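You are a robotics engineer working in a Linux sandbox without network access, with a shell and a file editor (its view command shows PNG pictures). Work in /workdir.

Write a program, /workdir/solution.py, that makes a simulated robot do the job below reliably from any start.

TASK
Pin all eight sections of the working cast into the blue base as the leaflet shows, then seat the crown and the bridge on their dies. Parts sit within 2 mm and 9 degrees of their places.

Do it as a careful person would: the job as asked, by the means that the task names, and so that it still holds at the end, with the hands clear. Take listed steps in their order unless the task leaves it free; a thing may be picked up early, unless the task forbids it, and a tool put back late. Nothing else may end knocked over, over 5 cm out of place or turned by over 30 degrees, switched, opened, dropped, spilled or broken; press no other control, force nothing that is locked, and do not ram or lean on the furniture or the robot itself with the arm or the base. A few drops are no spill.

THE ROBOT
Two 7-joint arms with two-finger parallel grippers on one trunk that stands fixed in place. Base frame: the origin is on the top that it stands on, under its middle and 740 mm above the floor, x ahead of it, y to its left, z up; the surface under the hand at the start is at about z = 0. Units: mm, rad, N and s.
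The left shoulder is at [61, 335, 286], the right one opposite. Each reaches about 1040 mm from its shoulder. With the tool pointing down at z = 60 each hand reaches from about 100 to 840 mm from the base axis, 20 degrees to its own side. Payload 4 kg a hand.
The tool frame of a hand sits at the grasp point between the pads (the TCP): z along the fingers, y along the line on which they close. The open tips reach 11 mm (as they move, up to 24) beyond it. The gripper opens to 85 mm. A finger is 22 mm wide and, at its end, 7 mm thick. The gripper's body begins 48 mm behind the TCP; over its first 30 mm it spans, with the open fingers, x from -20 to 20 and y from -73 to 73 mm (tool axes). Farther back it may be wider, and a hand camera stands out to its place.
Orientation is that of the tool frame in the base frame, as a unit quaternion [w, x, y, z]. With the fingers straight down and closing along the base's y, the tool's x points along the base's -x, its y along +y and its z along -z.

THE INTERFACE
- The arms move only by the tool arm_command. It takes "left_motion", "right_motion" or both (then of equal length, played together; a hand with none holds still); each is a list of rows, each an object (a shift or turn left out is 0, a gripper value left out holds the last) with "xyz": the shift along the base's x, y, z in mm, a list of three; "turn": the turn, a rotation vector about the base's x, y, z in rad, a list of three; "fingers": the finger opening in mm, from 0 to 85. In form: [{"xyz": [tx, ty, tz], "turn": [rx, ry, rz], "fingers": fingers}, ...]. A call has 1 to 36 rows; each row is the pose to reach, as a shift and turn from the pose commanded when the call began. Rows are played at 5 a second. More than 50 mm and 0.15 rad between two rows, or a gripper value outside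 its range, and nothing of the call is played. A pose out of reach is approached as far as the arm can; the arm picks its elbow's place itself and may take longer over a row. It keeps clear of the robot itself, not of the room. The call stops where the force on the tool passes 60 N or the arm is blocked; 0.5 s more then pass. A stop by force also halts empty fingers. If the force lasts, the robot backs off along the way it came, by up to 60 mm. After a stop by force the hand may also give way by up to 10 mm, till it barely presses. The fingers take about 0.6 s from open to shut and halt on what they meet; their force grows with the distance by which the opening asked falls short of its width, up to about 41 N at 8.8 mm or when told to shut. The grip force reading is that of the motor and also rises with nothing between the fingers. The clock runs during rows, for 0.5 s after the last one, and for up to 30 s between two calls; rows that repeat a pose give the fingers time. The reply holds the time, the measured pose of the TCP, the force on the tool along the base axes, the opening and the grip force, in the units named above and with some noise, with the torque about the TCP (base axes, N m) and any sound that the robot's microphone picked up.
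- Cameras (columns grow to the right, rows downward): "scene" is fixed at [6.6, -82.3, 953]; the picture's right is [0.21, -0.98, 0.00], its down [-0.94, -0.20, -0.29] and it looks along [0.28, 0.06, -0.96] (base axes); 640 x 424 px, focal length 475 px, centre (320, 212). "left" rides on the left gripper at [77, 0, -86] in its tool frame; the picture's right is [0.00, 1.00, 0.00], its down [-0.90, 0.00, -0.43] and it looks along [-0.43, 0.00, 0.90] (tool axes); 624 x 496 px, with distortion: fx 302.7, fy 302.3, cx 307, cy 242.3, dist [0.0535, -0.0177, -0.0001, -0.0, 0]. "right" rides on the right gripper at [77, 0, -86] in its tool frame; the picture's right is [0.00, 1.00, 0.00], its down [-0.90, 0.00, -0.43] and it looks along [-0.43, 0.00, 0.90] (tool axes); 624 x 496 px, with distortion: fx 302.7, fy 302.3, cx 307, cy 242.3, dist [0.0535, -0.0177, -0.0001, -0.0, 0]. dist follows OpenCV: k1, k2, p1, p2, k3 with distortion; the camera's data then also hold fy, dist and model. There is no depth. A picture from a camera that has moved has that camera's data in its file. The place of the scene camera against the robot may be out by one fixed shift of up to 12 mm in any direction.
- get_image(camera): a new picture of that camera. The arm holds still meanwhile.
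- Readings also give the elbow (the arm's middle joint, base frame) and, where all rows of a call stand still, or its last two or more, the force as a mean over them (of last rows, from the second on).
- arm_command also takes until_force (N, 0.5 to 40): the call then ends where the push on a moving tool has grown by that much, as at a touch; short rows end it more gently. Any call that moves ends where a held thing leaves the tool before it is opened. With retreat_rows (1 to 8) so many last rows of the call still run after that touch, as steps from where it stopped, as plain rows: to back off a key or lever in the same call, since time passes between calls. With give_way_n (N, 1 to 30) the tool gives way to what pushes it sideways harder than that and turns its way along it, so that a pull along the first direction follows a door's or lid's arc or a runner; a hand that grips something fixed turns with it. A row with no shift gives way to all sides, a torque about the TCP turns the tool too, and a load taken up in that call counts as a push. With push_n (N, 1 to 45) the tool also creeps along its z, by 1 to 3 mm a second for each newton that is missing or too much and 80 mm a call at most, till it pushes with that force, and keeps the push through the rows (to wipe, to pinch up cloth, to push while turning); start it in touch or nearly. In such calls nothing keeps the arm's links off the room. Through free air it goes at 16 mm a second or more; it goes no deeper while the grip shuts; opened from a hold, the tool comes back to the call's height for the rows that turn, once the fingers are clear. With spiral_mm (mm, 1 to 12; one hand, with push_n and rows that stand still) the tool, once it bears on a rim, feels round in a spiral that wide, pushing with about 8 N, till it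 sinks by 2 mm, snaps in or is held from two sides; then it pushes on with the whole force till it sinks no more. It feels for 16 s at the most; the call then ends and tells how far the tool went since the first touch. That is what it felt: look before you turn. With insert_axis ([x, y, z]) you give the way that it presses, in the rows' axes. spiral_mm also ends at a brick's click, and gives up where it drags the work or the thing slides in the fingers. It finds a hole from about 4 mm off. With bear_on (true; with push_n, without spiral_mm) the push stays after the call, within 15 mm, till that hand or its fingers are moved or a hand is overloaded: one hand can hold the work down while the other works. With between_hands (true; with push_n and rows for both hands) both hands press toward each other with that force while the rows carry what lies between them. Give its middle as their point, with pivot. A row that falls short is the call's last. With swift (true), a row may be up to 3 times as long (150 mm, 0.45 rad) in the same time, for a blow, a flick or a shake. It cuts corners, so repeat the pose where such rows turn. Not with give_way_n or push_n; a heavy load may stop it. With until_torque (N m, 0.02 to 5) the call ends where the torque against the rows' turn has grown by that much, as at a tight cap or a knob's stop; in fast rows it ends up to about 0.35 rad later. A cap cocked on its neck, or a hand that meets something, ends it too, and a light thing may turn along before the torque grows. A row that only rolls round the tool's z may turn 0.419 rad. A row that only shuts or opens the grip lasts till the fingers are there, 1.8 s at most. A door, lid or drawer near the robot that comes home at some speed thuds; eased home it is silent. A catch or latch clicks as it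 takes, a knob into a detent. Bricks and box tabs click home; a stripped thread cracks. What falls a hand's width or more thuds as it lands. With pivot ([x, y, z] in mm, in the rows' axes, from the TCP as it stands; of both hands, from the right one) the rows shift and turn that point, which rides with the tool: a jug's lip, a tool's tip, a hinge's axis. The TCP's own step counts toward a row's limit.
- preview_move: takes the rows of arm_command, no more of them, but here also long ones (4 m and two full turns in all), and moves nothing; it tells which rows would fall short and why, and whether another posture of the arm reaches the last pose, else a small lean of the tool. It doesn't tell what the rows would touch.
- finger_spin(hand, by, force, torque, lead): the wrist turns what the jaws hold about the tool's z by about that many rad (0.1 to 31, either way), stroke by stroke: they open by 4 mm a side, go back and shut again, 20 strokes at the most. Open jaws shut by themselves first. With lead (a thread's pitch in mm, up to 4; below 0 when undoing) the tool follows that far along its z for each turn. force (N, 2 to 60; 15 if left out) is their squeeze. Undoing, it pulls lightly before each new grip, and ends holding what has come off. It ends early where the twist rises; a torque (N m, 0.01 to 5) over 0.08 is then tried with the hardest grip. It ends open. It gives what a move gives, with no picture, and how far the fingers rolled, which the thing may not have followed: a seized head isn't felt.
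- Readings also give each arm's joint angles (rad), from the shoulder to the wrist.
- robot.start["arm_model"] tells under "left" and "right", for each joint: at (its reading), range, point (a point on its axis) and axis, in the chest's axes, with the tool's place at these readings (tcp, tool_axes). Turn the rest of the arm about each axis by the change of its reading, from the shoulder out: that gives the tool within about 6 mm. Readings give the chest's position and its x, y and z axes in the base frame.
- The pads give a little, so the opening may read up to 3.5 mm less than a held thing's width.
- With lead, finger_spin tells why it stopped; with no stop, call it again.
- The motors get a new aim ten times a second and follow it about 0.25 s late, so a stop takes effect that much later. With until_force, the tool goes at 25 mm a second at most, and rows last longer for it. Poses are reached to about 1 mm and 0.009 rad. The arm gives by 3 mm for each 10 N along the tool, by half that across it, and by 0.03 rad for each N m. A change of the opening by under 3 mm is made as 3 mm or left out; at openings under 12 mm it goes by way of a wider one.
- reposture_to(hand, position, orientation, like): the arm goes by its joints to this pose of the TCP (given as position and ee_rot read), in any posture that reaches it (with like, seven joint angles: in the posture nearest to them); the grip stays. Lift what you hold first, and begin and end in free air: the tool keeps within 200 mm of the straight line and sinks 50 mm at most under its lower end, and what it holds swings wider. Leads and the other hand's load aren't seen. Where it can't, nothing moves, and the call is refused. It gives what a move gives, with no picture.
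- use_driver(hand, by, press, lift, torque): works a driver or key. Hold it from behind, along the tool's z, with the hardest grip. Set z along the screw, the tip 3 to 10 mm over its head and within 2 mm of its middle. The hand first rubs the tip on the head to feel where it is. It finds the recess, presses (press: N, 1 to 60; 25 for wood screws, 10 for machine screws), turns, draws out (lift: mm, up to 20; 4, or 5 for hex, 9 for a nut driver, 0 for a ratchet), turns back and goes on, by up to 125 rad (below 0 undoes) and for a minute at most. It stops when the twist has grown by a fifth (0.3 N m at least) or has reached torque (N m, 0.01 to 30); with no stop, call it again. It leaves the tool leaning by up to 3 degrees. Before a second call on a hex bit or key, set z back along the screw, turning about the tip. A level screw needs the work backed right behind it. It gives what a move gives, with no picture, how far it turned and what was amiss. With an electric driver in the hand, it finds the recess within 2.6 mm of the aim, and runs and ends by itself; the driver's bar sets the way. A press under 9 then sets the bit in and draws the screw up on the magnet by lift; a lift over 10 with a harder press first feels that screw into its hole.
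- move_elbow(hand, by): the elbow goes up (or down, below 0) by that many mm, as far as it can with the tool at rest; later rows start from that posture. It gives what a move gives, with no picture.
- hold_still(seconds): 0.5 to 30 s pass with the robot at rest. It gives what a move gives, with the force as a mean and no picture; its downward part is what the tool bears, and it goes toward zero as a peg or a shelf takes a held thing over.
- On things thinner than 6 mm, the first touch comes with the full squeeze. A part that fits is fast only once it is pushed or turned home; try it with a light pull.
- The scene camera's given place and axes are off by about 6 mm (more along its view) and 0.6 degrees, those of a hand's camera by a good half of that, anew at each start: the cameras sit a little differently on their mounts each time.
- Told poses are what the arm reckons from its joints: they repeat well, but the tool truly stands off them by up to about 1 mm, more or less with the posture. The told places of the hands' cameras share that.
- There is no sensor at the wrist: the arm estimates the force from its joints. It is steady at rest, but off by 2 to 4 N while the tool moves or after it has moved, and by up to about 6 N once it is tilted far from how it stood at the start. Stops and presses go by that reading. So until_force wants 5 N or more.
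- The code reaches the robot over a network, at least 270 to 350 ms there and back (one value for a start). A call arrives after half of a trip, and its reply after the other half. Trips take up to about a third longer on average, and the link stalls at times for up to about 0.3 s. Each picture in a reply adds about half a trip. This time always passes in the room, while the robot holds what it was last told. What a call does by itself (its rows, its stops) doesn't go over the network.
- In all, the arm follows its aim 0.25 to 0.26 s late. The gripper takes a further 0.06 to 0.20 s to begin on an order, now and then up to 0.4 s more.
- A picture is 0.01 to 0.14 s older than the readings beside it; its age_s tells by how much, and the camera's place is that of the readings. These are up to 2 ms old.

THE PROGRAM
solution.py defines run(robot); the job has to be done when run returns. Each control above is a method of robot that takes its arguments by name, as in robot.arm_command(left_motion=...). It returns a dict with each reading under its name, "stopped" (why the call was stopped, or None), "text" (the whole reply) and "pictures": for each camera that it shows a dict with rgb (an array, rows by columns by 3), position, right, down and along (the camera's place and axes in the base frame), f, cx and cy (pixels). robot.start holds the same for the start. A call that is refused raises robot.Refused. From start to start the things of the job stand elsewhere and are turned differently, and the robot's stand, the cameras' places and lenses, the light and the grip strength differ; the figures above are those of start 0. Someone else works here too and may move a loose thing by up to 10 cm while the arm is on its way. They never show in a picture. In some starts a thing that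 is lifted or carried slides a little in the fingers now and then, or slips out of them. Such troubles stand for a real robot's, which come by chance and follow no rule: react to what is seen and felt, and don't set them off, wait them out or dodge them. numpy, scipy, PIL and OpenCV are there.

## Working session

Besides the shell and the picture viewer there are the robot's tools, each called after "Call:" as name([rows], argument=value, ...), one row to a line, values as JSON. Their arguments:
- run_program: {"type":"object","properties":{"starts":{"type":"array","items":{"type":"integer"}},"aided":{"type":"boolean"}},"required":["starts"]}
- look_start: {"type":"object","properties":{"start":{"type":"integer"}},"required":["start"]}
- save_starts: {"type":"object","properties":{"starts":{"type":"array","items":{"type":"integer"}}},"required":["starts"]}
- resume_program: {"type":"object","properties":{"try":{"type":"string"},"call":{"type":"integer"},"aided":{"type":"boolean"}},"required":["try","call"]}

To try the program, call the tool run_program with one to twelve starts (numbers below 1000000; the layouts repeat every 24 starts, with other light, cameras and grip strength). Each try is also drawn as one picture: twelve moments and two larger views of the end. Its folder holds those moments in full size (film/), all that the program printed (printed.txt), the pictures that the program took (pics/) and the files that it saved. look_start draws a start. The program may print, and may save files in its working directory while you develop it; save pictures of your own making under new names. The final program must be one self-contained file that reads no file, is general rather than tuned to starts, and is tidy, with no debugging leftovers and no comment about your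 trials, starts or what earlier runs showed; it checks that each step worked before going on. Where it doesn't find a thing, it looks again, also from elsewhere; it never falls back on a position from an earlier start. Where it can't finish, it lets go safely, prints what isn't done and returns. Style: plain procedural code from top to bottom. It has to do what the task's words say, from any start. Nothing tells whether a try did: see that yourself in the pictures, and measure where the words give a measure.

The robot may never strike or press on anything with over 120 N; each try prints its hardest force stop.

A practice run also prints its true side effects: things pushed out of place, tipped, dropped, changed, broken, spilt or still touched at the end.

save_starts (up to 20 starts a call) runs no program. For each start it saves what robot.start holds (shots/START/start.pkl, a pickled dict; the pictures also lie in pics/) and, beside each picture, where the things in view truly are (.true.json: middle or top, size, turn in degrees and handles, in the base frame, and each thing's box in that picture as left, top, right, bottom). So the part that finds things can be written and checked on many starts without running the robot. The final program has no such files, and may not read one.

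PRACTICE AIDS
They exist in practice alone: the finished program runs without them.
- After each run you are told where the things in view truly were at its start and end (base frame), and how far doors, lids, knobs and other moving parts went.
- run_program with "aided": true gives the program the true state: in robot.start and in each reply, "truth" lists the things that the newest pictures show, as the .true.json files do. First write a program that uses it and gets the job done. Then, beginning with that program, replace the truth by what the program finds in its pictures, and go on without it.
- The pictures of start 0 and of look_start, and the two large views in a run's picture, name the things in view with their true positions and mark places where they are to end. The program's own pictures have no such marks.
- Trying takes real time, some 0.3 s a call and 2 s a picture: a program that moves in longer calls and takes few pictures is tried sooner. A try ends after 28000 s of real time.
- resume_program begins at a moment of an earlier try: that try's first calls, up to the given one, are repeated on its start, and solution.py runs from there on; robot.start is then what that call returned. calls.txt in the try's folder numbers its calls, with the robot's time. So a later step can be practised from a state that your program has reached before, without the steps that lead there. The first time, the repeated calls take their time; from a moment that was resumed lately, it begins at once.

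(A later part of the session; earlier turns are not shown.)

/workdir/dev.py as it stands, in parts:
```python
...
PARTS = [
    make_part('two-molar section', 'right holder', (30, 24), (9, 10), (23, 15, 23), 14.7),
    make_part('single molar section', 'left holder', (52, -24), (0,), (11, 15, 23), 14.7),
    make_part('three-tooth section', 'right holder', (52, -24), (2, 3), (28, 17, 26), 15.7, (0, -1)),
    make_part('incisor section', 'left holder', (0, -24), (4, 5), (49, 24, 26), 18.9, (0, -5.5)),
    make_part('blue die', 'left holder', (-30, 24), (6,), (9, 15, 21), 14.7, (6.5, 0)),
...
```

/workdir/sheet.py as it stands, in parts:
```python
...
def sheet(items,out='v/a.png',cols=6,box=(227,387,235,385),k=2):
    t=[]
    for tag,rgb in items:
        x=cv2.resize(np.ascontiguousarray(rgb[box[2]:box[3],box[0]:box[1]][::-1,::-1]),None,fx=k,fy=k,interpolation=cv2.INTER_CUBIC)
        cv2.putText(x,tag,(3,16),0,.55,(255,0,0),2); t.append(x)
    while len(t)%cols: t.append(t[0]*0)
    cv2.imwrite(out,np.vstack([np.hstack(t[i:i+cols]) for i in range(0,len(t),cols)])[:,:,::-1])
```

```bash
cd /workdir && cat src/d_motion.py src/e_job.py src/z_dev.py
```

```text
# ---------------------------------------------------------------- the arms

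HANDS = 'left', 'right'
SIDE = {'left': 1, 'right': -1}
DOWN = np.diag([-1.0, 1, -1, 1])
HIGH = 380  # above everything on the table

# Balls (x, y, z, radius) that cover the hand behind its fingertips, in the tool's frame.
HAND_BALLS = np.array([(0, 24, -25, 17), (0, -24, -25, 17), (0, 38, -62, 26), (0, -38, -62, 26),
                       (0, 0, -100, 42), (-45, 0, -105, 26), (82, 0, -98, 24), (62, 0, -160, 36),
                       (0, 0, -160, 46), (0, 0, -230, 50), (0, 0, -310, 60)], float)
# Rods (one end, other end, radius) for the robot's camera mast, its bracket and the arms' columns.
RODS = [((0, 0, 40), (-170, 0, 950), 24), ((-70, 0, 107), (35, 0, 107), 15),
        ((60, 330, 0), (60, 330, 300), 50), ((60, -330, 0), (60, -330, 300), 50)]


def tool(hand):
    """The measured pose of a hand."""
    pose = shift(*state.reply[hand + '_position'])
    pose[:3, :3] = Rotation.from_quat(np.roll(state.reply[hand + '_ee_rot'], -1)).as_matrix()
    return pose


def finger_gap(hand):
    return state.reply[hand + '_finger_gap']


def forward(hand, joints):
    """The tool's pose at these joint angles, with a point on each joint's axis and its direction."""
    model, chain = state.model[hand], shift(*state.chest)
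    points, axes = [], []
    for angle, rest, point, axis in zip(joints, model['at'], np.array(model['point']), np.array(model['axis'])):
        points.append(moved(chain, point))
        axes.append(chain[:3, :3] @ axis)
        chain = chain @ shift(*point) @ turn(*axis * (angle - rest)) @ shift(*-point)
    end = shift(*model['tcp'])
    end[:3, :3] = np.transpose(model['tool_axes'])
    return chain @ end, np.array(points), np.array(axes)


def solve_arm(hand, goal):
    """Joint angles that reach a pose with the elbow straight up, or None."""
    upper, fore = 421.0, 314.5
    wrist = moved(goal, (0, 0, -309.5)) - (60, 330 * SIDE[hand], 286)
    span = np.linalg.norm(wrist)
    bend = (span ** 2 - upper ** 2 - fore ** 2) / (2 * upper * fore)
    if abs(bend) > 0.99:
        return None
    elbow = np.arccos(bend)
    shoulder = np.arccos(wrist[2] / span) - np.arctan2(fore * np.sin(elbow), upper + fore * bend)
    joints = np.array([-SIDE[hand] * np.arctan2(wrist[1], wrist[0]), shoulder, 0, elbow, 0,
                       np.pi - shoulder - elbow, 0])
    pose, _, axes = forward(hand, joints)
    joints[6] = yaw_of(inverse(pose) @ goal) * np.sign(axes[6] @ pose[:3, 2])
    for _ in range(30):
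        pose, points, axes = forward(hand, joints)
        miss = np.r_[(goal - pose)[:3, 3] / 300, rotation_vector(goal @ inverse(pose))]
        if np.linalg.norm(miss) < 1e-3:
            return wrapped(joints)
        slopes = np.vstack([np.cross(axes, pose[:3, 3] - points).T / 300, axes.T]) * (1, 1, 0, 1, 1, 1, 1)
        step = slopes.T @ np.linalg.solve(slopes @ slopes.T + 1e-4 * np.eye(6), miss)
        joints = joints + step * min(1, 0.5 / np.abs(step).max())
    return None


def clearance(pose):
    """How far the hand, behind its fingertips, stays from the things and from the robot itself."""
    balls, radii = moved(pose, HAND_BALLS[:, :3]), HAND_BALLS[:, 3]
    gaps = [balls[:, 2] - 44]
    on_leaflet = moved(inverse(state.place['leaflet']), balls)
    gaps.append(np.max([on_leaflet @ (0, -np.cos(LEAFLET_LEAN), np.sin(LEAFLET_LEAN)),
                        np.abs(on_leaflet[:, 0]) - 210, balls[:, 2] - 255], 0) - 15)
    gaps.append(np.maximum(np.linalg.norm(balls[:, :2] - state.place['base'][:2, 3], axis=1) - 48,
                           balls[:, 2] - BASE_TOP - 22))
    for one, other, radius in RODS:
        rod = np.subtract(other, one)
        nearest = one + np.clip((balls - one) @ rod / (rod @ rod), 0, 1)[:, None] * rod
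        gaps.append(np.linalg.norm(balls - nearest, axis=1) - radius)
    return np.min(gaps - radii)


def strain(hand, path):
    """How near a path comes to obstacles and joint limits: 0 is easy, infinity impossible."""
    worst, before = 0.0, None
    limits = np.array(state.model[hand]['range'])
    for pose in path:
        room = clearance(pose)
        joints = solve_arm(hand, pose) if room > 0 else None
        if joints is None or (before is not None and np.abs(joints - before).max() > 2):
            return np.inf
        spare = np.minimum(joints - limits[:, 0], limits[:, 1] - joints)
        if spare.min() < 0.015:
            return np.inf
        tight = [1 - room / 12, 1 - spare[6] / 0.7, 1 - spare.min() / 0.06, 1 - joints[3] / 0.6]
        worst, before = max(worst, np.maximum(tight, 0).sum()), joints
    return worst


def at_height(pose, z):
    return shift(z=z - pose[2, 3]) @ pose


def between(start, goal, share):
    pose = turn(*share * rotation_vector(goal @ inverse(start))) @ start
    pose[:3, 3] = start[:3, 3] + share * (goal - start)[:3, 3]
    return pose


def heading(pose):
    """The turn of the line on which the fingers close."""
    return np.arctan2(pose[1, 1], pose[0, 1])


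def route(hand, start, goal):
    """The easiest way up, across and down from one pose to another: its strain and its poses."""
    best = np.inf, None
    short = wrapped(heading(goal) - heading(start))
    for z in 145, 200, 260:
        for swing in short, short - 2 * np.pi * np.sign(short):
            first = at_height(start, max(z, min(start[2, 3], goal[2, 3])))
            last = at_height(goal, first[2, 3])
            last[:3, :3] = turn(z=-swing)[:3, :3] @ last[:3, :3]
            path = [start]
            for share in np.linspace(0, 1, 3 + int(abs(swing) / 0.8 + distance(first, last) / 120)):
                path.append(between(first, last, share))
                path[-1][:3, :3] = turn(z=share * swing)[:3, :3] @ path[-1][:3, :3]
            cost = strain(hand, path + [goal]) + (z - 145) / 500
            if cost < best[0]:
                best = cost, path[1:] + [goal]
            if best[0] < 0.3:
                return best
    return best


def as_row(start, pose, gap=None):
    row = {'xyz': (pose - start)[:3, 3].tolist(), 'turn': rotation_vector(pose @ inverse(start)).tolist()}
    return row if gap is None else dict(row, fingers=float(gap))


def send(hand, poses, gap=None, **options):
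    """Plays poses as one call. Gives why the call stopped early, or None."""
    rows = [as_row(state.aim[hand], pose, gap) for pose in poses]
    state.reply = state.robot.arm_command(**{hand + '_motion': rows}, **options)
    state.aim[hand] = poses[-1]
    trace_move(hand, poses[-1])
    return state.reply['stopped']


def steps_to(start, goal, step):
    count = max(distance(start, goal) / step, np.linalg.norm(rotation_vector(goal @ inverse(start))) / 0.14)
    return [between(start, goal, share) for share in np.linspace(0, 1, 2 + int(count))[1:]]


def move(hand, path, gap=None, step=40):
    """Moves through free air along a list of poses. Tells whether the hand got there."""
    poses = [state.aim[hand]]
    for pose in path:
        if not np.allclose(pose, poses[-1], atol=0.005):
            poses += steps_to(poses[-1], pose, step)
    poses = poses[1:] + [path[-1]]
    stopped = None
    while poses and not stopped:
        stopped, poses = send(hand, poses[:21], gap), poses[21:]
    miss = distance(tool(hand), path[-1])
    # Small misses are the joints' play and average out; large ones mean that the aim has changed.
    state.aim[hand] = tool(hand) if stopped or miss > 1.5 else between(path[-1], tool(hand), 0.3)
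    askew = np.linalg.norm(rotation_vector(tool(hand) @ inverse(path[-1])))
    return not stopped and miss < 6 and askew < 0.04


def lower(hand, goal, force=7, step=2.0):
    """Goes down to a pose but stops at a touch. Gives the height that is left."""
    poses = steps_to(state.aim[hand], goal, max(step, distance(state.aim[hand], goal) / 34))
    if send(hand, poses, until_force=force):
        state.aim[hand] = at_height(goal, tool(hand)[2, 3])
    return tool(hand)[2, 3] - goal[2, 3]


def fingers(hand, gap):
    send(hand, [state.aim[hand]], gap)


def in_reach(hand, path, gap):
    """Asks the robot whether it can follow a path from where the hand is."""
    rows = [as_row(state.aim[hand], pose, gap) for pose in path]
    text = state.robot.preview_move(**{hand + '_motion': rows})['text']
    trace('preview', text[:200] if 'fall short' in text else 'ok')
    return 'fall short' not in text


def swing_to(hand, goal):
    """Lifts the hand above everything and takes it by its joints to above a pose."""
    goal = at_height(goal, max(HIGH, goal[2, 3]))
    if tool(hand)[2, 3] < HIGH - 30:
        move(hand, [at_height(state.aim[hand], HIGH)])
    joints = solve_arm(hand, goal)
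    if joints is None or tool(hand)[2, 3] < HIGH - 45:
        return False
    try:
        state.reply = state.robot.reposture_to(
            hand=hand, position=goal[:3, 3].tolist(), like=joints.tolist(),
            orientation=np.roll(Rotation.from_matrix(goal[:3, :3]).as_quat(), 1).tolist())
    except state.robot.Refused as why:
        trace('refused', hand, goal[:3, 3], why)
        return False
    arrived = not state.reply['stopped'] and distance(tool(hand), goal) < 6
    state.aim[hand] = goal if arrived else tool(hand)
    trace_move(hand, goal)
    return arrived


def park(hand):
    if SIDE[hand] * tool(hand)[1, 3] < 600:
        swing_to(hand, shift(280, 660 * SIDE[hand], HIGH) @ DOWN)


def travel(hand, goal, gap=None):
    """Takes a hand to a pose over the table, with the other one out of the way."""
    park('left' if hand == 'right' else 'right')
    if state.aim[hand][2, 3] < HIGH - 30 or distance(state.aim[hand], at_height(goal, HIGH)) < 100:
        path = route(hand, state.aim[hand], goal)[1]
        if path and in_reach(hand, path, gap) and move(hand, path, gap):
            return True
    return swing_to(hand, goal) and move(hand, [goal], gap)


# ---------------------------------------------------------------- the survey

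def survey():
    """Finds the base, the leaflet and both holders from high up. Tells whether it did."""
    views = []
    order = HANDS if tool('left')[1, 3] + tool('right')[1, 3] < 0 else HANDS[::-1]
    for x, y in (250, 170), (300, 330), (200, 150):
        for hand in order:
            if swing_to(hand, shift(x, y * SIDE[hand], 420) @ DOWN):
                for lean in 0, 0.35:
                    move(hand, [shift(x, y * SIDE[hand], 420) @ turn(y=lean) @ DOWN], gap=85)
                    views.append(look(hand))
        if not views:
            continue
        found = {'base': search(views, base_pattern(), doubt=180), 'leaflet': search(views, leaflet_pattern())}
        holders = {name: search(views, holder_pattern(name)) for name in ('left holder', 'right holder')}
        surer, other = sorted(holders, key=lambda name: -holders[name][0])
        found[surer] = holders[surer]
        found[other] = search(views, holder_pattern(other), avoid=[holders[surer][1]])
        trace('survey', {k: (round(float(s), 2), p[:2, 3].round(), round(np.degrees(yaw_of(p)))) for k, (s, p) in found.items()})
        if min(score for score, _ in found.values()) > 0.4:
            state.place = {name: pose for name, (_, pose) in found.items()}
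            state.place['base'] = at_height(state.place['base'], BASE_TOP)
            return True
    return False


def calibrate(hand):
    """Views the base from all round to learn how the hand's camera sits. Tells whether it worked."""
    for z in 135, 180, 230:
        poses = [at_height(state.place['base'], z) @ turn(z=yaw) @ DOWN for yaw in np.radians(np.arange(0, 360, 30))]
        poses = sorted((pose for pose in poses if strain(hand, [pose]) < 0.7), key=lambda p: solve_arm(hand, p)[6])
        if len(poses) < 5:
            continue
        poses = [poses[n] for n in np.linspace(0, len(poses) - 1, 4).round().astype(int)]
        views = [look(hand) for pose in [shift(z=110) @ poses[0]] + poses if travel(hand, pose, gap=85)]
        result = fit_camera(views)
        trace('calibration', hand, result and (result[0], result[1][:3, 3], np.degrees(yaw_of(result[1])), result[2]))
        if result and result[2] < 0.25:
            state.camera_fix[hand], state.place['base'] = result[:2]
            state.base[hand] = result[1]
            return True
    return False


# ---------------------------------------------------------------- choosing a grip

def grip_pose(part, flipped, tilt):
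    """The tool's pose in the part's frame: the fingers close on its cheek and tongue sides."""
    x, y = part.grip
    if tilt:
        # The fingers' lower corners come to lie beside the block, not beyond its end.
        corner = x + 11 * np.cos(tilt) * np.sign(-tilt)
        x += np.clip(corner, 2 - part.size[0] / 2, part.size[0] / 2 - 2) - corner
    z = (17 if part.cap else 2) + 11 * abs(np.sin(tilt)) - 0.5 * bool(tilt)
    return shift(x, y, z) @ turn(y=-tilt, z=0) @ turn(z=np.pi * flipped) @ DOWN @ shift(z=-tip_reach(part.width))


def plans(part):
    """Ways to carry a part from its holder to its seat, easiest first: cost, hand and grip."""
    found = []
    for tilt in sorted(np.radians(np.arange(-32, 33, 8)), key=abs):
        handicap = 3 * abs(tilt)
        if found and handicap > min(cost for cost, _, _ in found) + 0.7:
            break
        for hand in HANDS:
            for flipped in 0, 1:
                grip = grip_pose(part, flipped, tilt)
                start = state.place[part.holder] @ part.slot @ grip
                goal = state.place['base'] @ part.seat @ grip
                if np.isfinite(strain(hand, [start]) + strain(hand, [goal])):
                    cost = route(hand, start, goal)[0] + handicap + 0.6 * (hand != state.busy)
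                    if np.isfinite(cost):
                        found.append((cost, hand, grip))
    return sorted(found, key=lambda plan: plan[0])


# ---------------------------------------------------------------- one part

def sight_holder(hand, name, doubt):
    pose, share = fit_holder(look(hand), name, state.place[name], doubt)
    trace('holder', (inverse(state.place[name]) @ pose)[:3, 3], round(np.degrees(yaw_of(pose) - yaw_of(state.place[name])), 2), round(share, 2))
    if share > 0.5:
        state.place[name] = pose
    return share > 0.5


def pick(part, hand, grip):
    """Takes a part out of its holder. Gives its pose in the tool's frame, or None."""
    def goal(rise=0):
        return shift(z=rise) @ state.place[part.holder] @ part.slot @ grip

    if not travel(hand, goal(100), gap=70) or not sight_holder(hand, part.holder, (8, 0.06)):
        return None
    path = route(hand, goal(), state.place['base'] @ part.seat @ grip)[1]
    if not path or not in_reach(hand, [goal()] + path, part.width + 9):
        return None
    move(hand, [goal(100)], gap=part.width + 9)
    if not move(hand, [goal(36)]) or not sight_holder(hand, part.holder, (1, 0.003)):
        return None
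    if lower(hand, goal(), step=5) > 1.5:
        return None
    held = inverse(grip)
    fingers(hand, part.width + 2)
    fingers(hand, part.width - 3.2)
    held[[0, 2], 3] = (inverse(tool(hand)) @ state.place[part.holder] @ part.slot)[[0, 2], 3]
    look(hand)
    state.taken.add(part.name)
    move(hand, [goal(16)], step=8)
    look(hand)
    return held


def insert(part, hand, held):
    base = state.place['base'] = state.base[hand]
    path = route(hand, state.aim[hand], shift(z=32) @ base @ part.seat @ inverse(held))[1]
    if not move(hand, path):
        trace('LOST', part.name, state.reply['text'])
        look(hand)
        return False
    base, count = fit_base(look(hand))
    trace('base', (inverse(state.place['base']) @ base)[:3, 3], count)
    home = base @ part.seat @ inverse(held)
    for dx, dy in (0, 0), (0.8, 0), (-0.8, 0), (0, 0.8), (0, -0.8):
        goal = base @ part.seat @ shift(dx, dy) @ inverse(held)
        move(hand, [at_height(goal, min(state.aim[hand][2, 3] + 3, home[2, 3] + 29))])
        left = lower(hand, shift(z=-2.5) @ goal, force=8) - 2.5
        trace('LEFT', part.name, dx, dy, round(left, 1))
        if left < (8 if part.hemmed else 3):
            break
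    look(hand)
    if left > 1.5:
        fingers(hand, part.width + 1.5)
    fingers(hand, part.width + 6)
    move(hand, [shift(z=40) @ home], step=15)
    look(hand)
    state.seated.add(part.name)
    return True


def run(robot):
    state.robot, state.reply = robot, robot.start
    state.model, state.chest = robot.start['arm_model'], robot.start['chest position']
    state.aim = {hand: tool(hand) for hand in HANDS}
    state.base = {}
    state.camera_fix, state.taken, state.seated, state.busy = {}, set(), set(), None
    if not survey():
        print('Not done: the base, the holders and the leaflet were not all found.')
        return
    needed = []
    for part in PARTS:
        ways = plans(part)
        if ways:
            state.busy = ways[0][1]
            needed.append(state.busy)
    for hand in reversed(dict.fromkeys(needed)):
        calibrate(hand)
        state.busy = hand
    for part in PARTS:
        trace('=====', part.name)
        for cost, hand, grip in plans(part)[:4]:
            trace('plan', round(cost, 2), hand, grip[:3, 0], grip[:3, 3])
            state.busy = hand
            if hand not in state.camera_fix and not calibrate(hand):
                continue
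            held = pick(part, hand, grip)
            if held is not None:
                insert(part, hand, held)
                break
    move(state.busy, [shift(z=100) @ state.aim[state.busy]], gap=85)
    look(state.busy)

import pickle, traceback, time
np.set_printoptions(precision=2, suppress=True, linewidth=200)
LOG = []; SHOTS = []
def trace(*a):
    LOG.append('%6.1f ' % state.reply['clock'] + ' '.join(str(x) for x in a))
def trace_move(hand, goal):
    r = state.reply; t = tool(hand); why = r['stopped'] or ''
    why = 'TOUCH' if 'as much as was asked' in why else why[:110]
    heard = [l for l in r['text'].split('\n') if 'heard' in l]
    trace('    mv', hand[0], t[:3, 3].round(1), (t - goal)[:3, 3].round(1), 'F', r[hand + '_force'], 'gap', r[hand + '_finger_gap'], r[hand + '_grasp_force'], why, heard or '')
_look = look
def look(hand):
    import sys
    r = state.robot.get_image(camera=hand); v = make_view(hand, r['pictures'][hand])
    SHOTS.append(dict(hand=hand, picture=r['pictures'][hand], reply={k: x for k, x in state.reply.items() if k not in ('pictures', 'truth')}, truth=r.get('truth'), by=sys._getframe(1).f_code.co_name,
                      part=getattr(sys._getframe(1).f_locals.get('part'), 'name', None), held=sys._getframe(1).f_locals.get('held'),
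                      state=pickle.loads(pickle.dumps({k: x for k, x in vars(state).items() if k not in ('robot', 'reply')}))))
    trace('    pic', len(SHOTS) - 1)
    return v
_run = run
def run(robot):
    t = time.process_time()
    try:
        _run(robot)
    finally:
        trace('cpu', round(time.process_time() - t))
        open('log.txt', 'w').write('\n'.join(LOG) + '\n')
        pickle.dump(SHOTS, open('shots.pkl', 'wb'))
```

```bash
cd /workdir && cat model0.py && cat ba4.py && ls exp runs && cat exp/begin.py exp/seated.py exp/views.py && cat sheet.py
```

```text
from dev import *
from scipy.interpolate import CubicSpline
CEN=np.array([(4.7,-35.7),(13.0,-32.07),(19.27,-26.42),(24.14,-19.33),(27.47,-11.73),(29.95,-2.01),(31.04,9.69),(31.68,21.43)])
PAR=dict(
 c1=np.array([4.7,-35.7]),
 span=np.array([9.4,8.2,8.8,8.3,8.2,12.,11.5,12.]),
 tooth=np.array([(4.3,3.5,26,.9,.2,0),(3.4,3.2,25,.9,.2,0),(3.9,4,26,.15,.15,0),(3.7,4.6,23.5,.4,.6,0),(3.6,4.6,23.5,.4,.6,0),(5.4,5.6,23.5,.65,.65,0),(5.2,5.5,23,.65,.65,0),(5.2,5.5,23,.65,.65,0)],float),
 shape=np.array([.8,.8,.45,.8,.75,2.6]),   # neck x, neck y, belly height share, shoulder share, shoulder size, power
 full=np.array([7.5,9,6.6,12.8,3.5,15.2]), die=np.array([7.5,7,5.8,10.3,3,12.2]), gap=np.array([.45]),
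 prep=np.array([.72,.72,12.,.88,.88,15.5,1.0,1.0,.5,.55,20.5,.35,.4,21.]), # neck, margin, shoulder, tip
 asym=np.zeros(8), crown=np.array([5.4,5.6,23,.7,.7,0]), holder=np.array([71,42,6,1.2,1.0,18.]), slot=np.zeros((10,3)), capz=np.array([-5.5,15.5]))
RANGE={'two-molar section':(7,8),'single molar section':(-7,),'three-tooth section':(-5,-4,-3),'incisor section':(-2,-1,1,2,3),'blue die':(4,),'toothless section':(5,),'green die':(6,),'red die':(-6,),'bridge':(4,5,6),'crown':(-6,)}
def ring(a,b,z,power,y=0):
    t=np.radians(np.arange(0,360,22.5)); c=np.c_[np.cos(t),np.sin(t)]
    c/=(np.abs(c)**power).sum(1,keepdims=True)**(1/power)
    return np.c_[c*(a,b)+(0,y),np.full(len(t),z)]
def build(P):
    cen=CEN.copy(); cen[0]=P['c1']
    pts=np.vstack([cen[::-1]*(-1,1),cen]); s=np.r_[0,np.cumsum(np.linalg.norm(np.diff(pts,axis=0),axis=1))]; s-=s[-1]/2
    arch=CubicSpline(s,pts,bc_type='natural')
    def at(u): d=arch(u,1); return level(*arch(u),0,np.arctan2(d[1],d[0]))
    S=s[8:]; border=np.r_[0,np.cumsum(P['span'])]
    out={}
    for k,part in enumerate(PARTS):
        T=RANGE[part.name]; B=[]
        if not part.cap:
            lo=min(np.sign(t)*border[abs(t)-j] for t in T for j in(0,1))+P['gap'][0]; hi=max(np.sign(t)*border[abs(t)-j] for t in T for j in(0,1))-P['gap'][0]
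            q=P['die'] if 'die' in part.name else P['full']
            a_=P['asym'][4:] if 'die' in part.name else P['asym'][:4]
            prof=np.array([(0,sg*w+o,z) for sg in(1,-1) for (w,z),o in zip(((q[0],0),q[0:2],q[2:4],q[4:6]),a_)])
            n={1:1,2:1,3:3,5:6}[len(T)]; u=np.linspace(lo,hi,2*n+1)
            B+=[np.vstack([moved(at(v),prof) for v in u[2*i:2*i+3]]) for i in range(n)]
        for t in T:
            a,b,top,ta,tb,lean=P['crown'] if part.name=='crown' else P['tooth'][abs(t)-1]; F=at(np.sign(t)*S[abs(t)-1]); nx,ny,bh,sh,ss,pw=P['shape']
            if 'die' in part.name:
                p=P['prep']
                B.append(moved(F,np.vstack([ring(a*p[0],b*p[1],p[2],pw),ring(a*p[3],b*p[4],p[5],pw)])))
                B.append(moved(F,np.vstack([ring(a*p[3]-p[6],b*p[4]-p[7],p[5],pw),ring(a*p[8],b*p[9],p[10],pw),ring(a*p[11],b*p[12],p[13],pw)])))
            elif 'toothless' not in part.name:
                z0=P['capz'][1] if part.cap else 15; h=top-15
                B.append(moved(F,np.vstack([ring(a*nx,b*ny,z0,pw),ring(a,b,15+h*bh,pw),ring(a*(ta+(1-ta)*ss),b*(tb+(1-tb)*ss),15+h*sh,pw,lean*.6),ring(a*ta,b*tb,top,pw,lean)])))
        out[part.name]=[moved(inverse(part.seat),b) for b in B]
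    hx,hy,r,ct,cb,H=P['holder']; arc=np.radians(np.arange(0,91,15)); R=[]
    for inset,z in(cb,0),(0,cb),(0,H-ct),(ct,H):
        c=(hx-r,hy-r)+(r-inset)*np.c_[np.cos(arc),np.sin(arc)]
        R+=[np.c_[c*sg,np.full(len(arc),z)] for sg in((1,1),(-1,1),(1,-1),(-1,-1))]
    out['holder']=[np.vstack(R)]
    return out
def scene(P,name):
    M=build(P); B=[('holder',M['holder'][0])]
    for k,part in enumerate(PARTS):
        if part.holder==name:
            F=shift(*part.slot[:2,3],P['holder'][5]+P['capz'][0]*part.cap)@level(*P['slot'][k,:2],0,P['slot'][k,2]/20)
            B+=[(part.name,moved(F,b)) for b in M[part.name]]
    return B
def view_of(s):
    vars(state).update(s['state']); state.reply=s['reply']; return make_view(s['hand'],s['picture'])
def cedges(rgb,pixels,normals,reach):
    steps=np.arange(-reach-1.5,reach+1.51,.25)
    prof=sample(rgb,pixels[:,None]+normals[:,None]*steps[:,None])
    fall,steps=np.linalg.norm(prof[:,:-6]-prof[:,6:],axis=2),steps[3:-3]
    peak=(fall*np.exp(-.35*(steps/reach)**2)).argmax(1); h=fall[np.arange(len(peak)),peak]
    w=np.maximum(fall-.6*h[:,None],0)*(np.abs(steps-steps[peak,None])<=1.5)
    return (w*steps).sum(1)/(w.sum(1)+1e-9),h
from model0 import *
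import copy,os,sys
S=[s for s in pickle.load(open('runs/016_start0/shots.pkl','rb')) if 'tag' in s]
V=[view_of(s) for s in S]; tags=[s['tag'] for s in S]
del V[26],tags[26],S[26]
if os.path.exists('ba4.pkl') and len(sys.argv)<2: P0,poses=pickle.load(open('ba4.pkl','rb')); P=copy.deepcopy(PAR); P.update(P0); first=False
else:
    P=copy.deepcopy(PAR); poses=[]; first=True
    for v,s in zip(V,S):
        vars(state).update(s['state']); poses.append(fit_holder(v,s['tag'],state.place[s['tag']])[0])
def pts(v,pose,B,step=1.5):
    hulls=[hull_of(project(v,moved(pose,b))) for _,b in B]; off=np.r_[0,np.cumsum([len(b) for _,b in B])]; A=np.vstack([b for _,b in B]); out=[]
    for k,h in enumerate(hulls):
        order,_,outward,L=h; ends=np.cumsum(L); run=np.arange(.7,ends[-1],step*(3 if k==0 else 1)); side=np.searchsorted(ends,run); rest=(ends[side]-run)/L[side]
        i,j=order[side]+off[k],np.roll(order,-1)[side]+off[k]; px=project(v,moved(pose,A[i]*rest[:,None]+A[j]*(1-rest[:,None]))); n=outward[side]
        ok=sample(v.free,px)>.99
        for m,o in enumerate(hulls):
            if m==k: continue
            if m==0: ok&=np.abs(beyond(o,px))>2.5
            else: ok&=(beyond(o,px+.4*n)>0)&(beyond(o,px+2.5*n)>0)
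        out.append(np.c_[i,j,rest,n,px,np.full(len(i),k)][ok])
    return np.vstack(out)
keys=list(P); flat=lambda P:np.concatenate([P[k].ravel() for k in keys])
def unflat(x):
    o={};i=0
    for k in keys: o[k]=x[i:i+PAR[k].size].reshape(PAR[k].shape); i+=PAR[k].size
    return o
sig={k:np.full(PAR[k].shape,.7) for k in keys}; sig['tooth'][:,3:5]=.2; sig['crown'][3:5]=.2; sig['shape'][:5]=.1; sig['prep'][[0,1,3,4,8,9,11,12]]=.15; sig['slot'][:]=float(os.environ.get('SLOT',.02)); sig['holder'][5]=.01
sig=flat(sig); x0=flat(PAR)
for it,reach in enumerate([4,4,3,3,2,2,1.5,1.5] if first else [2,2,1.5,1.5]):
    x=flat(P); A={t:np.vstack([b for _,b in scene(P,t)]) for t in set(tags)}; B={t:scene(P,t) for t in A}
    dA={t:np.stack([(np.vstack([b for _,b in scene(unflat(x+1e-3*e),t)])-A[t])/1e-3 for e in np.eye(len(x))],-1) for t in A}
    n=len(x); H=np.zeros((n+6*len(V),)*2); g=np.zeros(len(H)); H[:n,:n]=np.diag(1/sig**2); g[:n]=(x0-x)/sig**2; stat={}
    for k,(v,t) in enumerate(zip(V,tags)):
        Q=pts(v,poses[k],B[t]); i,j=Q[:,0].astype(int),Q[:,1].astype(int); r=Q[:,2:3]; nn=Q[:,3:5]; px=Q[:,5:7]
        off,h=cedges(v.rgb,px,nn,reach); w=np.clip(h/12-1,0,1)/(1+(off/(.25*reach))**2)/.6**2
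        X=A[t][i]*r+A[t][j]*(1-r); G=np.stack([((project(v,moved(poses[k],X+1e-3*e))-px)*nn).sum(1)/1e-3 for e in np.eye(3)],1)
        J=np.c_[np.einsum('pa,pan->pn',G,dA[t][i]*r[...,None]+dA[t][j]*(1-r[...,None])),G,np.cross(X,G)]
        idx=np.r_[:n,n+6*k:n+6*k+6]; H[np.ix_(idx,idx)]+=J.T@(J*w[:,None]); g[idx]+=J.T@(w*off)
        for b,o in zip(Q[:,7].astype(int)[h>24],off[h>24]): stat.setdefault(B[t][b][0],[]).append(o)
    H+=np.eye(len(H))*1e-2; d=np.linalg.solve(H,g); P=unflat(x+d[:n]); poses=[p@nudge(d[n+6*k:n+6*k+6]) for k,p in enumerate(poses)]
    print(it,{k[:5]:round(float(np.median(np.abs(o))),2) for k,o in stat.items()})
pickle.dump((P,poses),open('ba4.pkl','wb'))
for k in keys: print(k,P[k].round(2).tolist())
print(np.array([np.r_[p[:3,3],np.degrees(rotation_vector(p))] for p in poses])[::4])
t=[]
for k,a in (8,110),(1,100),(31,90):
    v=V[k]; im=cv2.resize(v.rgb.astype(np.uint8),None,fx=2.6,fy=2.6,interpolation=cv2.INTER_CUBIC)
    for q in pts(v,poses[k],scene(P,tags[k])): cv2.circle(im,tuple(((q[5:7]+.5)*2.6-.5).round().astype(int)),1,(255,0,255),-1)
    t.append(im[int(a*2.6):int(a*2.6)+494,104:1508][::-1,::-1])
cv2.imwrite('v/a.png',np.vstack(t)[:,:,::-1])
exp:
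begin.py
drop.py
probe.py
resume.py
seated.py
views.py

runs:
002_start1
004_start0
005_start0
006_start0
007_start0
008_start0
009_start0
010_start0
011_start0
012_start0
012_start1
012_start10
012_start11
012_start2
012_start3
012_start4
012_start5
012_start6
012_start7
012_start8
012_start9
013_start12
013_start13
013_start14
013_start15
013_start16
013_start17
013_start18
013_start19
013_start20
013_start21
013_start22
013_start23
014_start0
015_start25
015_start30
015_start32
015_start34
015_start37
015_start38
016_start0
017_start0
017_start6
018_start0
018_start20
018_start32
018_start39
019_start32
def begin(robot):
    state.robot, state.reply = robot, robot.start
    state.model, state.chest = robot.start['arm_model'], robot.start['chest position']
    state.aim = {hand: tool(hand) for hand in HANDS}
    state.base = {}
    state.camera_fix, state.taken, state.seated, state.busy = {}, set(), set(), None
    survey()
def view_pose(target, yaw, tilt, z):
    R = turn(z=yaw) @ DOWN @ turn(y=tilt)
    pose = shift(0, 0, z) @ R
    cam = moved(pose, (77, 0, -86)); axis = R[:3, :3] @ (-0.33, 0, 0.94)
    hit = cam + axis * (target[2] - cam[2]) / axis[2]
    return shift(target[0] - hit[0], target[1] - hit[1], 0) @ pose
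def _run(robot):
    resume(robot); hand='left'
    c = state.place['base'][:3, 3] + (0, 0, 10)
    for tilt, z in (-0.7, 112), (-0.25, 112), (0.3, 112), (-0.6, 170):
        poses = [view_pose(c, yaw, tilt, z) for yaw in np.radians(np.arange(0, 360, 40))]
        poses = sorted((p for p in poses if strain(hand, [p]) < 1.2), key=lambda p: solve_arm(hand, p)[6])
        for p in poses[::1 + (tilt > 0 or z > 150)]:
            if travel(hand, p, gap=85):
                look(hand); SHOTS[-1]['tag'] = 'base'
def begin(robot):
    state.robot, state.reply = robot, robot.start
    state.model, state.chest = robot.start['arm_model'], robot.start['chest position']
    state.aim = {hand: tool(hand) for hand in HANDS}
    state.base = {}
    state.camera_fix, state.taken, state.seated, state.busy = {}, set(), set(), None
    survey()
def view_pose(target, yaw, tilt, z):
    R = turn(z=yaw) @ DOWN @ turn(y=tilt)
    pose = shift(0, 0, z) @ R
    cam = moved(pose, (77, 0, -86)); axis = R[:3, :3] @ (-0.33, 0, 0.94)
    hit = cam + axis * (target[2] - cam[2]) / axis[2]
    return shift(target[0] - hit[0], target[1] - hit[1], 0) @ pose
def _run(robot):
    begin(robot)
    for hand, name in ('right', 'left holder'), ('left', 'right holder'), ('right', 'right holder'):
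        if hand not in state.camera_fix: calibrate(hand)
        c = state.place[name][:3, 3] + (0, 0, 28)
        for tilt, z in (-0.75, 66), (-0.35, 66), (0.25, 66):
            poses = []
            for yaw in np.radians(np.arange(0, 360, 30)) + yaw_of(state.place[name]):
                for up in 0, 25, 50:
                    p = view_pose(c, yaw, tilt, z + up)
                    tips = moved(p, [(0, 50, 0), (0, -50, 0), (0, 65, -45), (0, -65, -45)])
                    near = ((np.linalg.norm(tips[:, :2] - state.place['base'][:2, 3], axis=1) < 80) & (tips[:, 2] < 95)).any()
                    if strain(hand, [p]) < 1.2 and not near:
                        poses.append(p); break
            poses.sort(key=lambda p: solve_arm(hand, p)[6])
            if tilt > 0 or name == 'right holder': poses = poses[(hand == 'left')::2]
            for p in poses:
                if travel(hand, p, gap=85):
                    look(hand); SHOTS[-1]['tag'] = name
    # settle errors
    hand = 'right'
    p0 = shift(250, -150, 200) @ DOWN
    travel(hand, p0, gap=20)
    rng = np.random.default_rng(0)
    trace('SETTLE')
    def go(p, n=1, **o):
        send(hand, steps_to(state.aim[hand], p, 2.0) + [p] * (n - 1), **o)
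    for k in range(3):
        send(hand, [shift(z=-20) @ p0]); send(hand, [shift(z=-20) @ p0] * 3)
        for z in range(22, 40, 4): go(shift(z=-z) @ p0)
        for dx in (0.3, 0.6, 0.9, 0.6, 0.3, 0, -0.3): go(shift(dx, 0, -38) @ p0)
        for z in range(42, 56, 4): go(shift(z=-z) @ p0, until_force=8)
        send(hand, [shift(20 * rng.normal(), 20 * rng.normal(), 0) @ p0]); trace('--')
import pickle,cv2,numpy as np,sys
def sheet(items,out='v/a.png',cols=6,box=(227,387,235,385),k=2):
    t=[]
    for tag,rgb in items:
        x=cv2.resize(np.ascontiguousarray(rgb[box[2]:box[3],box[0]:box[1]][::-1,::-1]),None,fx=k,fy=k,interpolation=cv2.INTER_CUBIC)
        cv2.putText(x,tag,(3,16),0,.55,(255,0,0),2); t.append(x)
    while len(t)%cols: t.append(t[0]*0)
    cv2.imwrite(out,np.vstack([np.hstack(t[i:i+cols]) for i in range(0,len(t),cols)])[:,:,::-1])
```

View /workdir/start0/pics/000_scene.png

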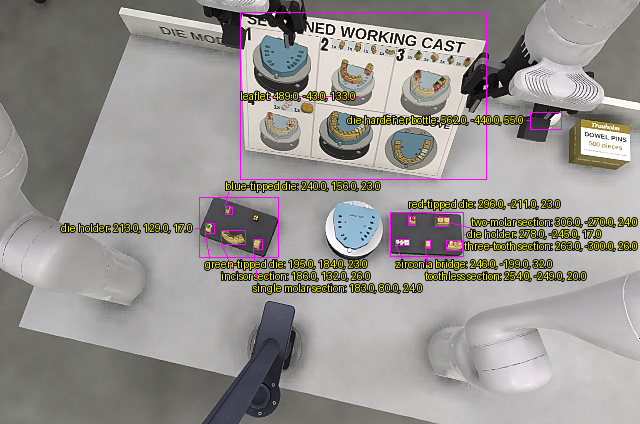

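```bash
cd /workdir && cat > t10.py <<'E'
from model0 import *
from sheet import sheet
S=[s for s in pickle.load(open('runs/019_start32/shots.pkl','rb')) if 'tag' in s]
print(len(S))
sheet([(str(i),s['picture']['rgb']) for i,s in enumerate(S)],cols=5,box=(157,457,120,380),k=1)
for t in S[0]['truth'] or []: print(t)
E
python t10.py; cat runs/019_start32/log.txt | tail -5
```

```text
4
{'name': 'green-tipped die', 'centre': [251.0, -230.0, 67.0], 'size': [12.0, 15.0, 32.0], 'yaw': -10.0, 'tilt': 0, 'foot_top_z': [51.0, 83.0]}
{'name': 'incisor section', 'centre': [221.0, -204.0, 70.0], 'size': [49.0, 22.0, 37.0], 'yaw': -83.0, 'tilt': 0, 'foot_top_z': [51.0, 88.0]}
{'name': 'single molar section', 'centre': [263.0, -169.0, 68.0], 'size': [11.0, 15.0, 34.0], 'yaw': -177.0, 'tilt': 0, 'foot_top_z': [51.0, 85.0]}
{'name': 'blue-tipped die', 'centre': [234.0, -224.0, 67.0], 'size': [9.0, 15.0, 32.0], 'yaw': -28.0, 'tilt': 0, 'foot_top_z': [51.0, 83.0]}
{'name': 'metal crown', 'centre': [251.0, -171.0, 82.0], 'size': [11.0, 11.0, 8.0], 'yaw': -170.0, 'tilt': 0, 'foot_top_z': [78.0, 86.0]}
{'name': 'zirconia bridge', 'centre': [244.0, -228.0, 82.0], 'size': [28.0, 13.0, 9.0], 'yaw': -19.0, 'tilt': 0, 'foot_top_z': [78.0, 87.0]}
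{'name': 'toothless section', 'centre': [242.0, -228.0, 64.0], 'size': [8.0, 15.0, 26.0], 'yaw': -18.0, 'tilt': 0, 'foot_top_z': [51.0, 77.0]}
{'name': 'three-tooth section', 'centre': [234.0, -176.0, 70.0], 'size': [28.0, 16.0, 37.0], 'yaw': -150.0, 'tilt': 0, 'foot_top_z': [51.0, 88.0]}
{'name': 'red-tipped die', 'centre': [251.0, -170.0, 67.0], 'size': [12.0, 15.0, 32.0], 'yaw': -170.0, 'tilt': 0, 'foot_top_z': [51.0, 83.0]}
{'name': 'two-molar section', 'centre': [269.0, -232.0, 68.0], 'size': [23.0, 15.0, 34.0], 'yaw': -3.0, 'tilt': 0, 'foot_top_z': [51.0, 85.0]}
{'name': 'die holder', 'centre': [262.0, -364.0, 17.0], 'size': [142.0, 84.0, 33.0], 'yaw': -114.0, 'tilt': 0, 'foot_top_z': [0.0, 33.0]}
{'name': 'die holder', 'centre': [202.0, -66.0, 17.0], 'size': [142.0, 84.0, 33.0], 'yaw': -73.0, 'tilt': 0, 'foot_top_z': [0.0, 33.0]}
{'name': 'leaflet', 'centre': [466.0, -237.0, 133.0], 'size': [420.0, 193.0, 265.0], 'yaw': -87.0, 'tilt': 0, 'foot_top_z': [0.0, 265.0]}
{'name': 'dowel pins box', 'centre': [542.0, -670.0, 25.0], 'size': [100.0, 80.0, 50.0], 'yaw': -87.0, 'tilt': 0, 'foot_top_z': [0.0, 50.0]}
 461.2     mv l [ 229.2 -182.2  338.6] [ -0.6   0.7 -41.4] F [-0.4, -0.1, -0.7] gap 85.3 0.1  
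 471.3     mv l [ 207.7 -162.3  380.3] [0.1 0.2 0.3] F [0.3, -0.6, -2.4] gap 85.3 0.1  
 473.5     mv l [ 207.5 -161.7  169.9] [-0.1  0.8 -0.1] F [-0.9, 0.2, -0.9] gap 85.3 0.0  
 473.5     pic 3
 473.5 cpu 1
```

View /workdir/v/a.png

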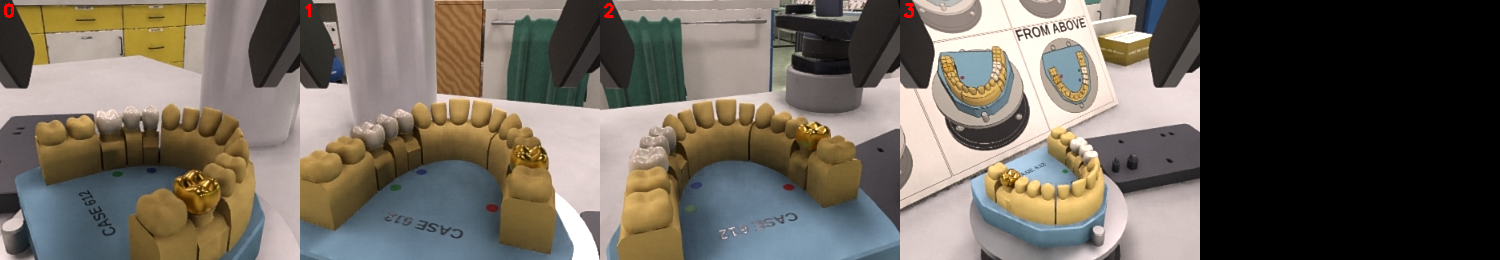

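```bash
cd /workdir && python - <<'E'
from model0 import *
from sheet import sheet
P,poses=pickle.load(open('ba4.pkl','rb'))
for k in P: print(k,P[k].round(2).tolist())
it=[]
for st in 0,32,39:
    S=[s for s in pickle.load(open('runs/018_start%d/shots.pkl'%st,'rb')) if 'tag' in s]
    print(st,[(s['tag'][0][0],s['tag'][1][:5]) for s in S][:14],len(S))
    seen=set()
    for s in S:
        if s['tag'][0]=='near' and s['tag'][1] not in seen:
            seen.add(s['tag'][1]); it.append((s['tag'][1][:9],s['picture']['rgb']))
sheet(it[:24],cols=8,box=(257,357,155,255),k=2)
E
cat exp/drop.py
```

```text
c1 [5.05, -35.71]
span [9.52, 8.32, 8.99, 8.23, 8.26, 11.73, 11.76, 11.74]
tooth [[4.59, 1.99, 25.88, 0.96, 0.43, -1.18], [3.61, 2.44, 24.18, 0.96, 0.36, -1.1], [4.15, 3.69, 25.18, 0.34, -0.29, -1.14], [3.73, 4.78, 22.76, 0.61, 0.77, 0.25], [3.68, 4.73, 22.71, 0.74, 0.77, 0.22], [5.51, 5.88, 22.0, 0.85, 0.79, 0.02], [5.5, 5.95, 22.05, 0.81, 0.75, 0.28], [5.41, 6.04, 22.07, 0.83, 0.71, 0.32]]
shape [0.81, 0.88, 0.49, 0.81, 0.72, 3.69]
full [7.29, 9.35, 6.13, 14.09, 4.09, 16.39]
die [7.29, 9.12, 5.8, 10.3, 4.35, 11.99]
gap [0.37]
prep [0.63, 0.68, 12.13, 0.82, 0.84, 15.85, 0.81, 0.93, 0.53, 0.56, 20.28, 0.44, 0.49, 20.77]
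asym [-0.15, -0.07, -0.01, 0.3, -0.35, -0.28, -0.0, 0.16]
crown [5.39, 5.62, 21.89, 0.81, 0.82, 0.2]
holder [70.85, 41.91, 6.12, 0.65, 2.58, 18.0]
slot [[0.0, -0.26, 0.07], [-0.11, -0.17, 0.01], [-0.06, -0.16, -0.26], [0.06, -0.22, 0.83], [-0.02, -0.07, 0.28], [-0.01, -0.2, 0.11], [0.09, 0.0, -0.15], [0.07, -0.06, 0.11], [0.11, -0.0, 0.23], [-0.07, -0.06, -0.26]]
capz [-5.03, 15.14]
0 [('f', 'tooth'), ('n', 'tooth'), ('n', 'tooth'), ('n', 'tooth'), ('f', 'green'), ('n', 'green'), ('n', 'green'), ('n', 'green'), ('f', 'three'), ('f', 'bridg'), ('n', 'bridg'), ('n', 'bridg'), ('n', 'bridg'), ('f', 'incis')] 36
32 [('f', 'crown'), ('n', 'crown'), ('n', 'crown'), ('n', 'crown'), ('f', 'two-m'), ('f', 'blue '), ('n', 'blue '), ('n', 'blue '), ('n', 'blue '), ('f', 'green'), ('n', 'green'), ('n', 'green'), ('n', 'green'), ('f', 'incis')] 17
39 [('f', 'three'), ('f', 'crown'), ('n', 'crown'), ('n', 'crown'), ('n', 'crown'), ('f', 'incis'), ('n', 'incis'), ('n', 'incis'), ('n', 'incis'), ('f', 'bridg'), ('n', 'bridg'), ('n', 'bridg'), ('f', 'blue '), ('n', 'blue ')] 27
KEY={'two-molar section':'two-molar','single molar section':'single molar','three-tooth section':'three-tooth','incisor section':'incisor','blue die':'blue-tipped','toothless section':'toothless','green die':'green-tipped','red die':'red-tipped','bridge':'bridge','crown':'crown'}
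def view_pose(target, yaw, tilt, z):
    R = turn(z=yaw) @ DOWN @ turn(y=tilt)
    pose = shift(0, 0, z) @ R
    cam = moved(pose, (77, 0, -86)); axis = R[:3, :3] @ (-0.33, 0, 0.94)
    hit = cam + axis * (target[2] - cam[2]) / axis[2]
    return shift(target[0] - hit[0], target[1] - hit[1], 0) @ pose
def _run(robot):
    begin(robot)
    rng = np.random.default_rng(int(abs(robot.start['left_position'][0]) * 10))
    hand = state.busy = 'left'
    calibrate(hand)
    for k in rng.permutation(10):
        part = PARTS[k]
        for cost, h, grip in [p for p in plans(part) if p[1] == hand][:2]:
            held = pick(part, hand, grip)
            if held is None: continue
            a, b = state.aim[hand], state.place['base'] @ part.seat @ grip
            path = route(hand, a, b)[1][:-1]
            path = [at_height(p, 134) for p in path]
            fine = [p for x, y in zip(path, path[1:]) for p in steps_to(x, y, 10)]
            move(hand, fine[:1 + rng.integers(len(fine))])
            fingers(hand, 40)
            here = state.aim[hand]
            c = here[:3, 3] * (1, 1, 0)
            for z in 230,:
                travel(hand, view_pose(c, heading(here) - np.pi / 2, 0.1, z), gap=85); look(hand); SHOTS[-1]['tag'] = 'far', part.name
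            t = next((t for t in SHOTS[-1]['truth'] if KEY[part.name] in t['name']), None)
            trace('FELL', part.name, c.round(), t)
            if t:
                poses = [view_pose(t['centre'], y, -0.15, max(t['centre'][2] + 55, 108)) for y in np.radians(np.arange(0, 360, 20))]
                poses = sorted((p for p in poses if strain(hand, [p]) < 0.6), key=lambda p: solve_arm(hand, p)[6])
                for n in np.linspace(0, len(poses) - 1, 3).round().astype(int) if poses else []:
                    if travel(hand, poses[n], gap=85): look(hand); SHOTS[-1]['tag'] = 'near', part.name
            break
```

View /workdir/v/a.png

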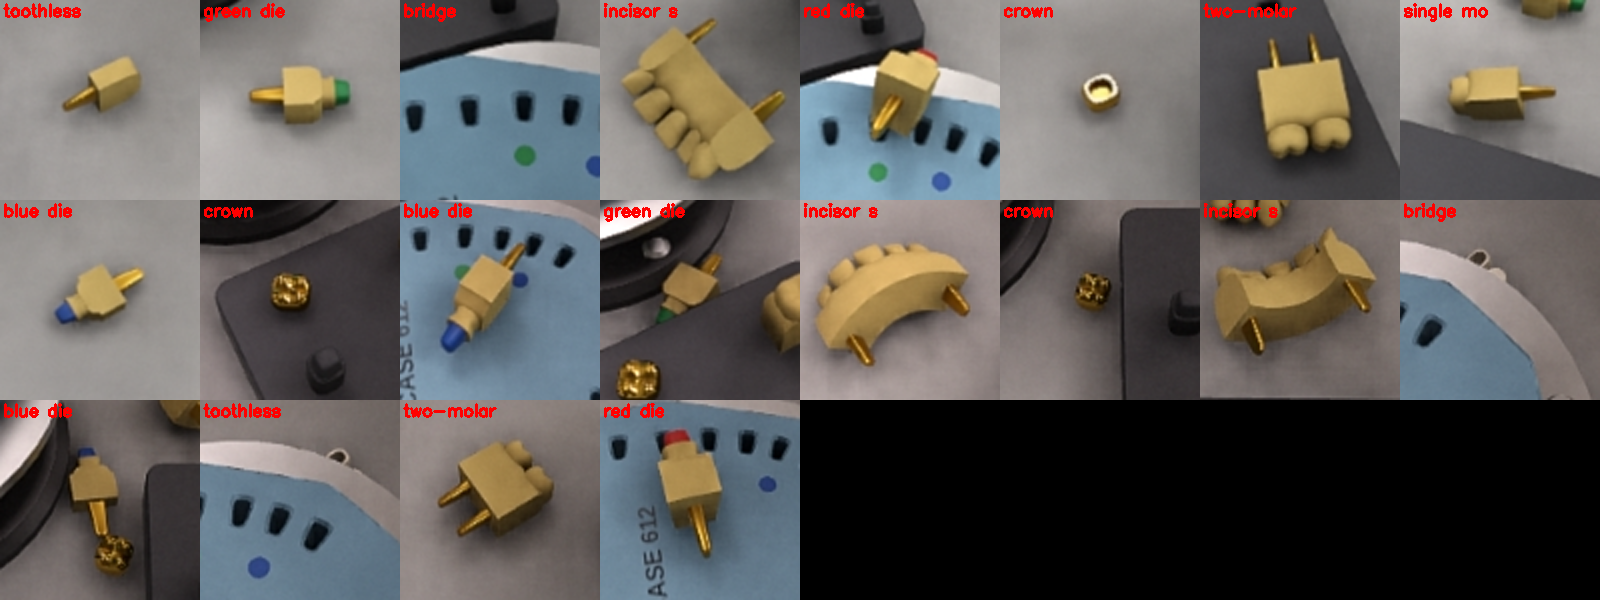

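```bash
cd /workdir && python - <<'E'
from model0 import *
from sheet import sheet
S=pickle.load(open('runs/015_start32/shots.pkl','rb'))
it=[]
for by,n in ('pick',1),('insert',0),('insert',2):
    for p in PARTS:
        L=[s for s in S if s['part']==p.name and s['by']==by]
        it.append((p.name[:8],L[n]['picture']['rgb']))
sheet(it,cols=10,box=(267,347,245,375),k=2)
E
```

```text
(no output)
```

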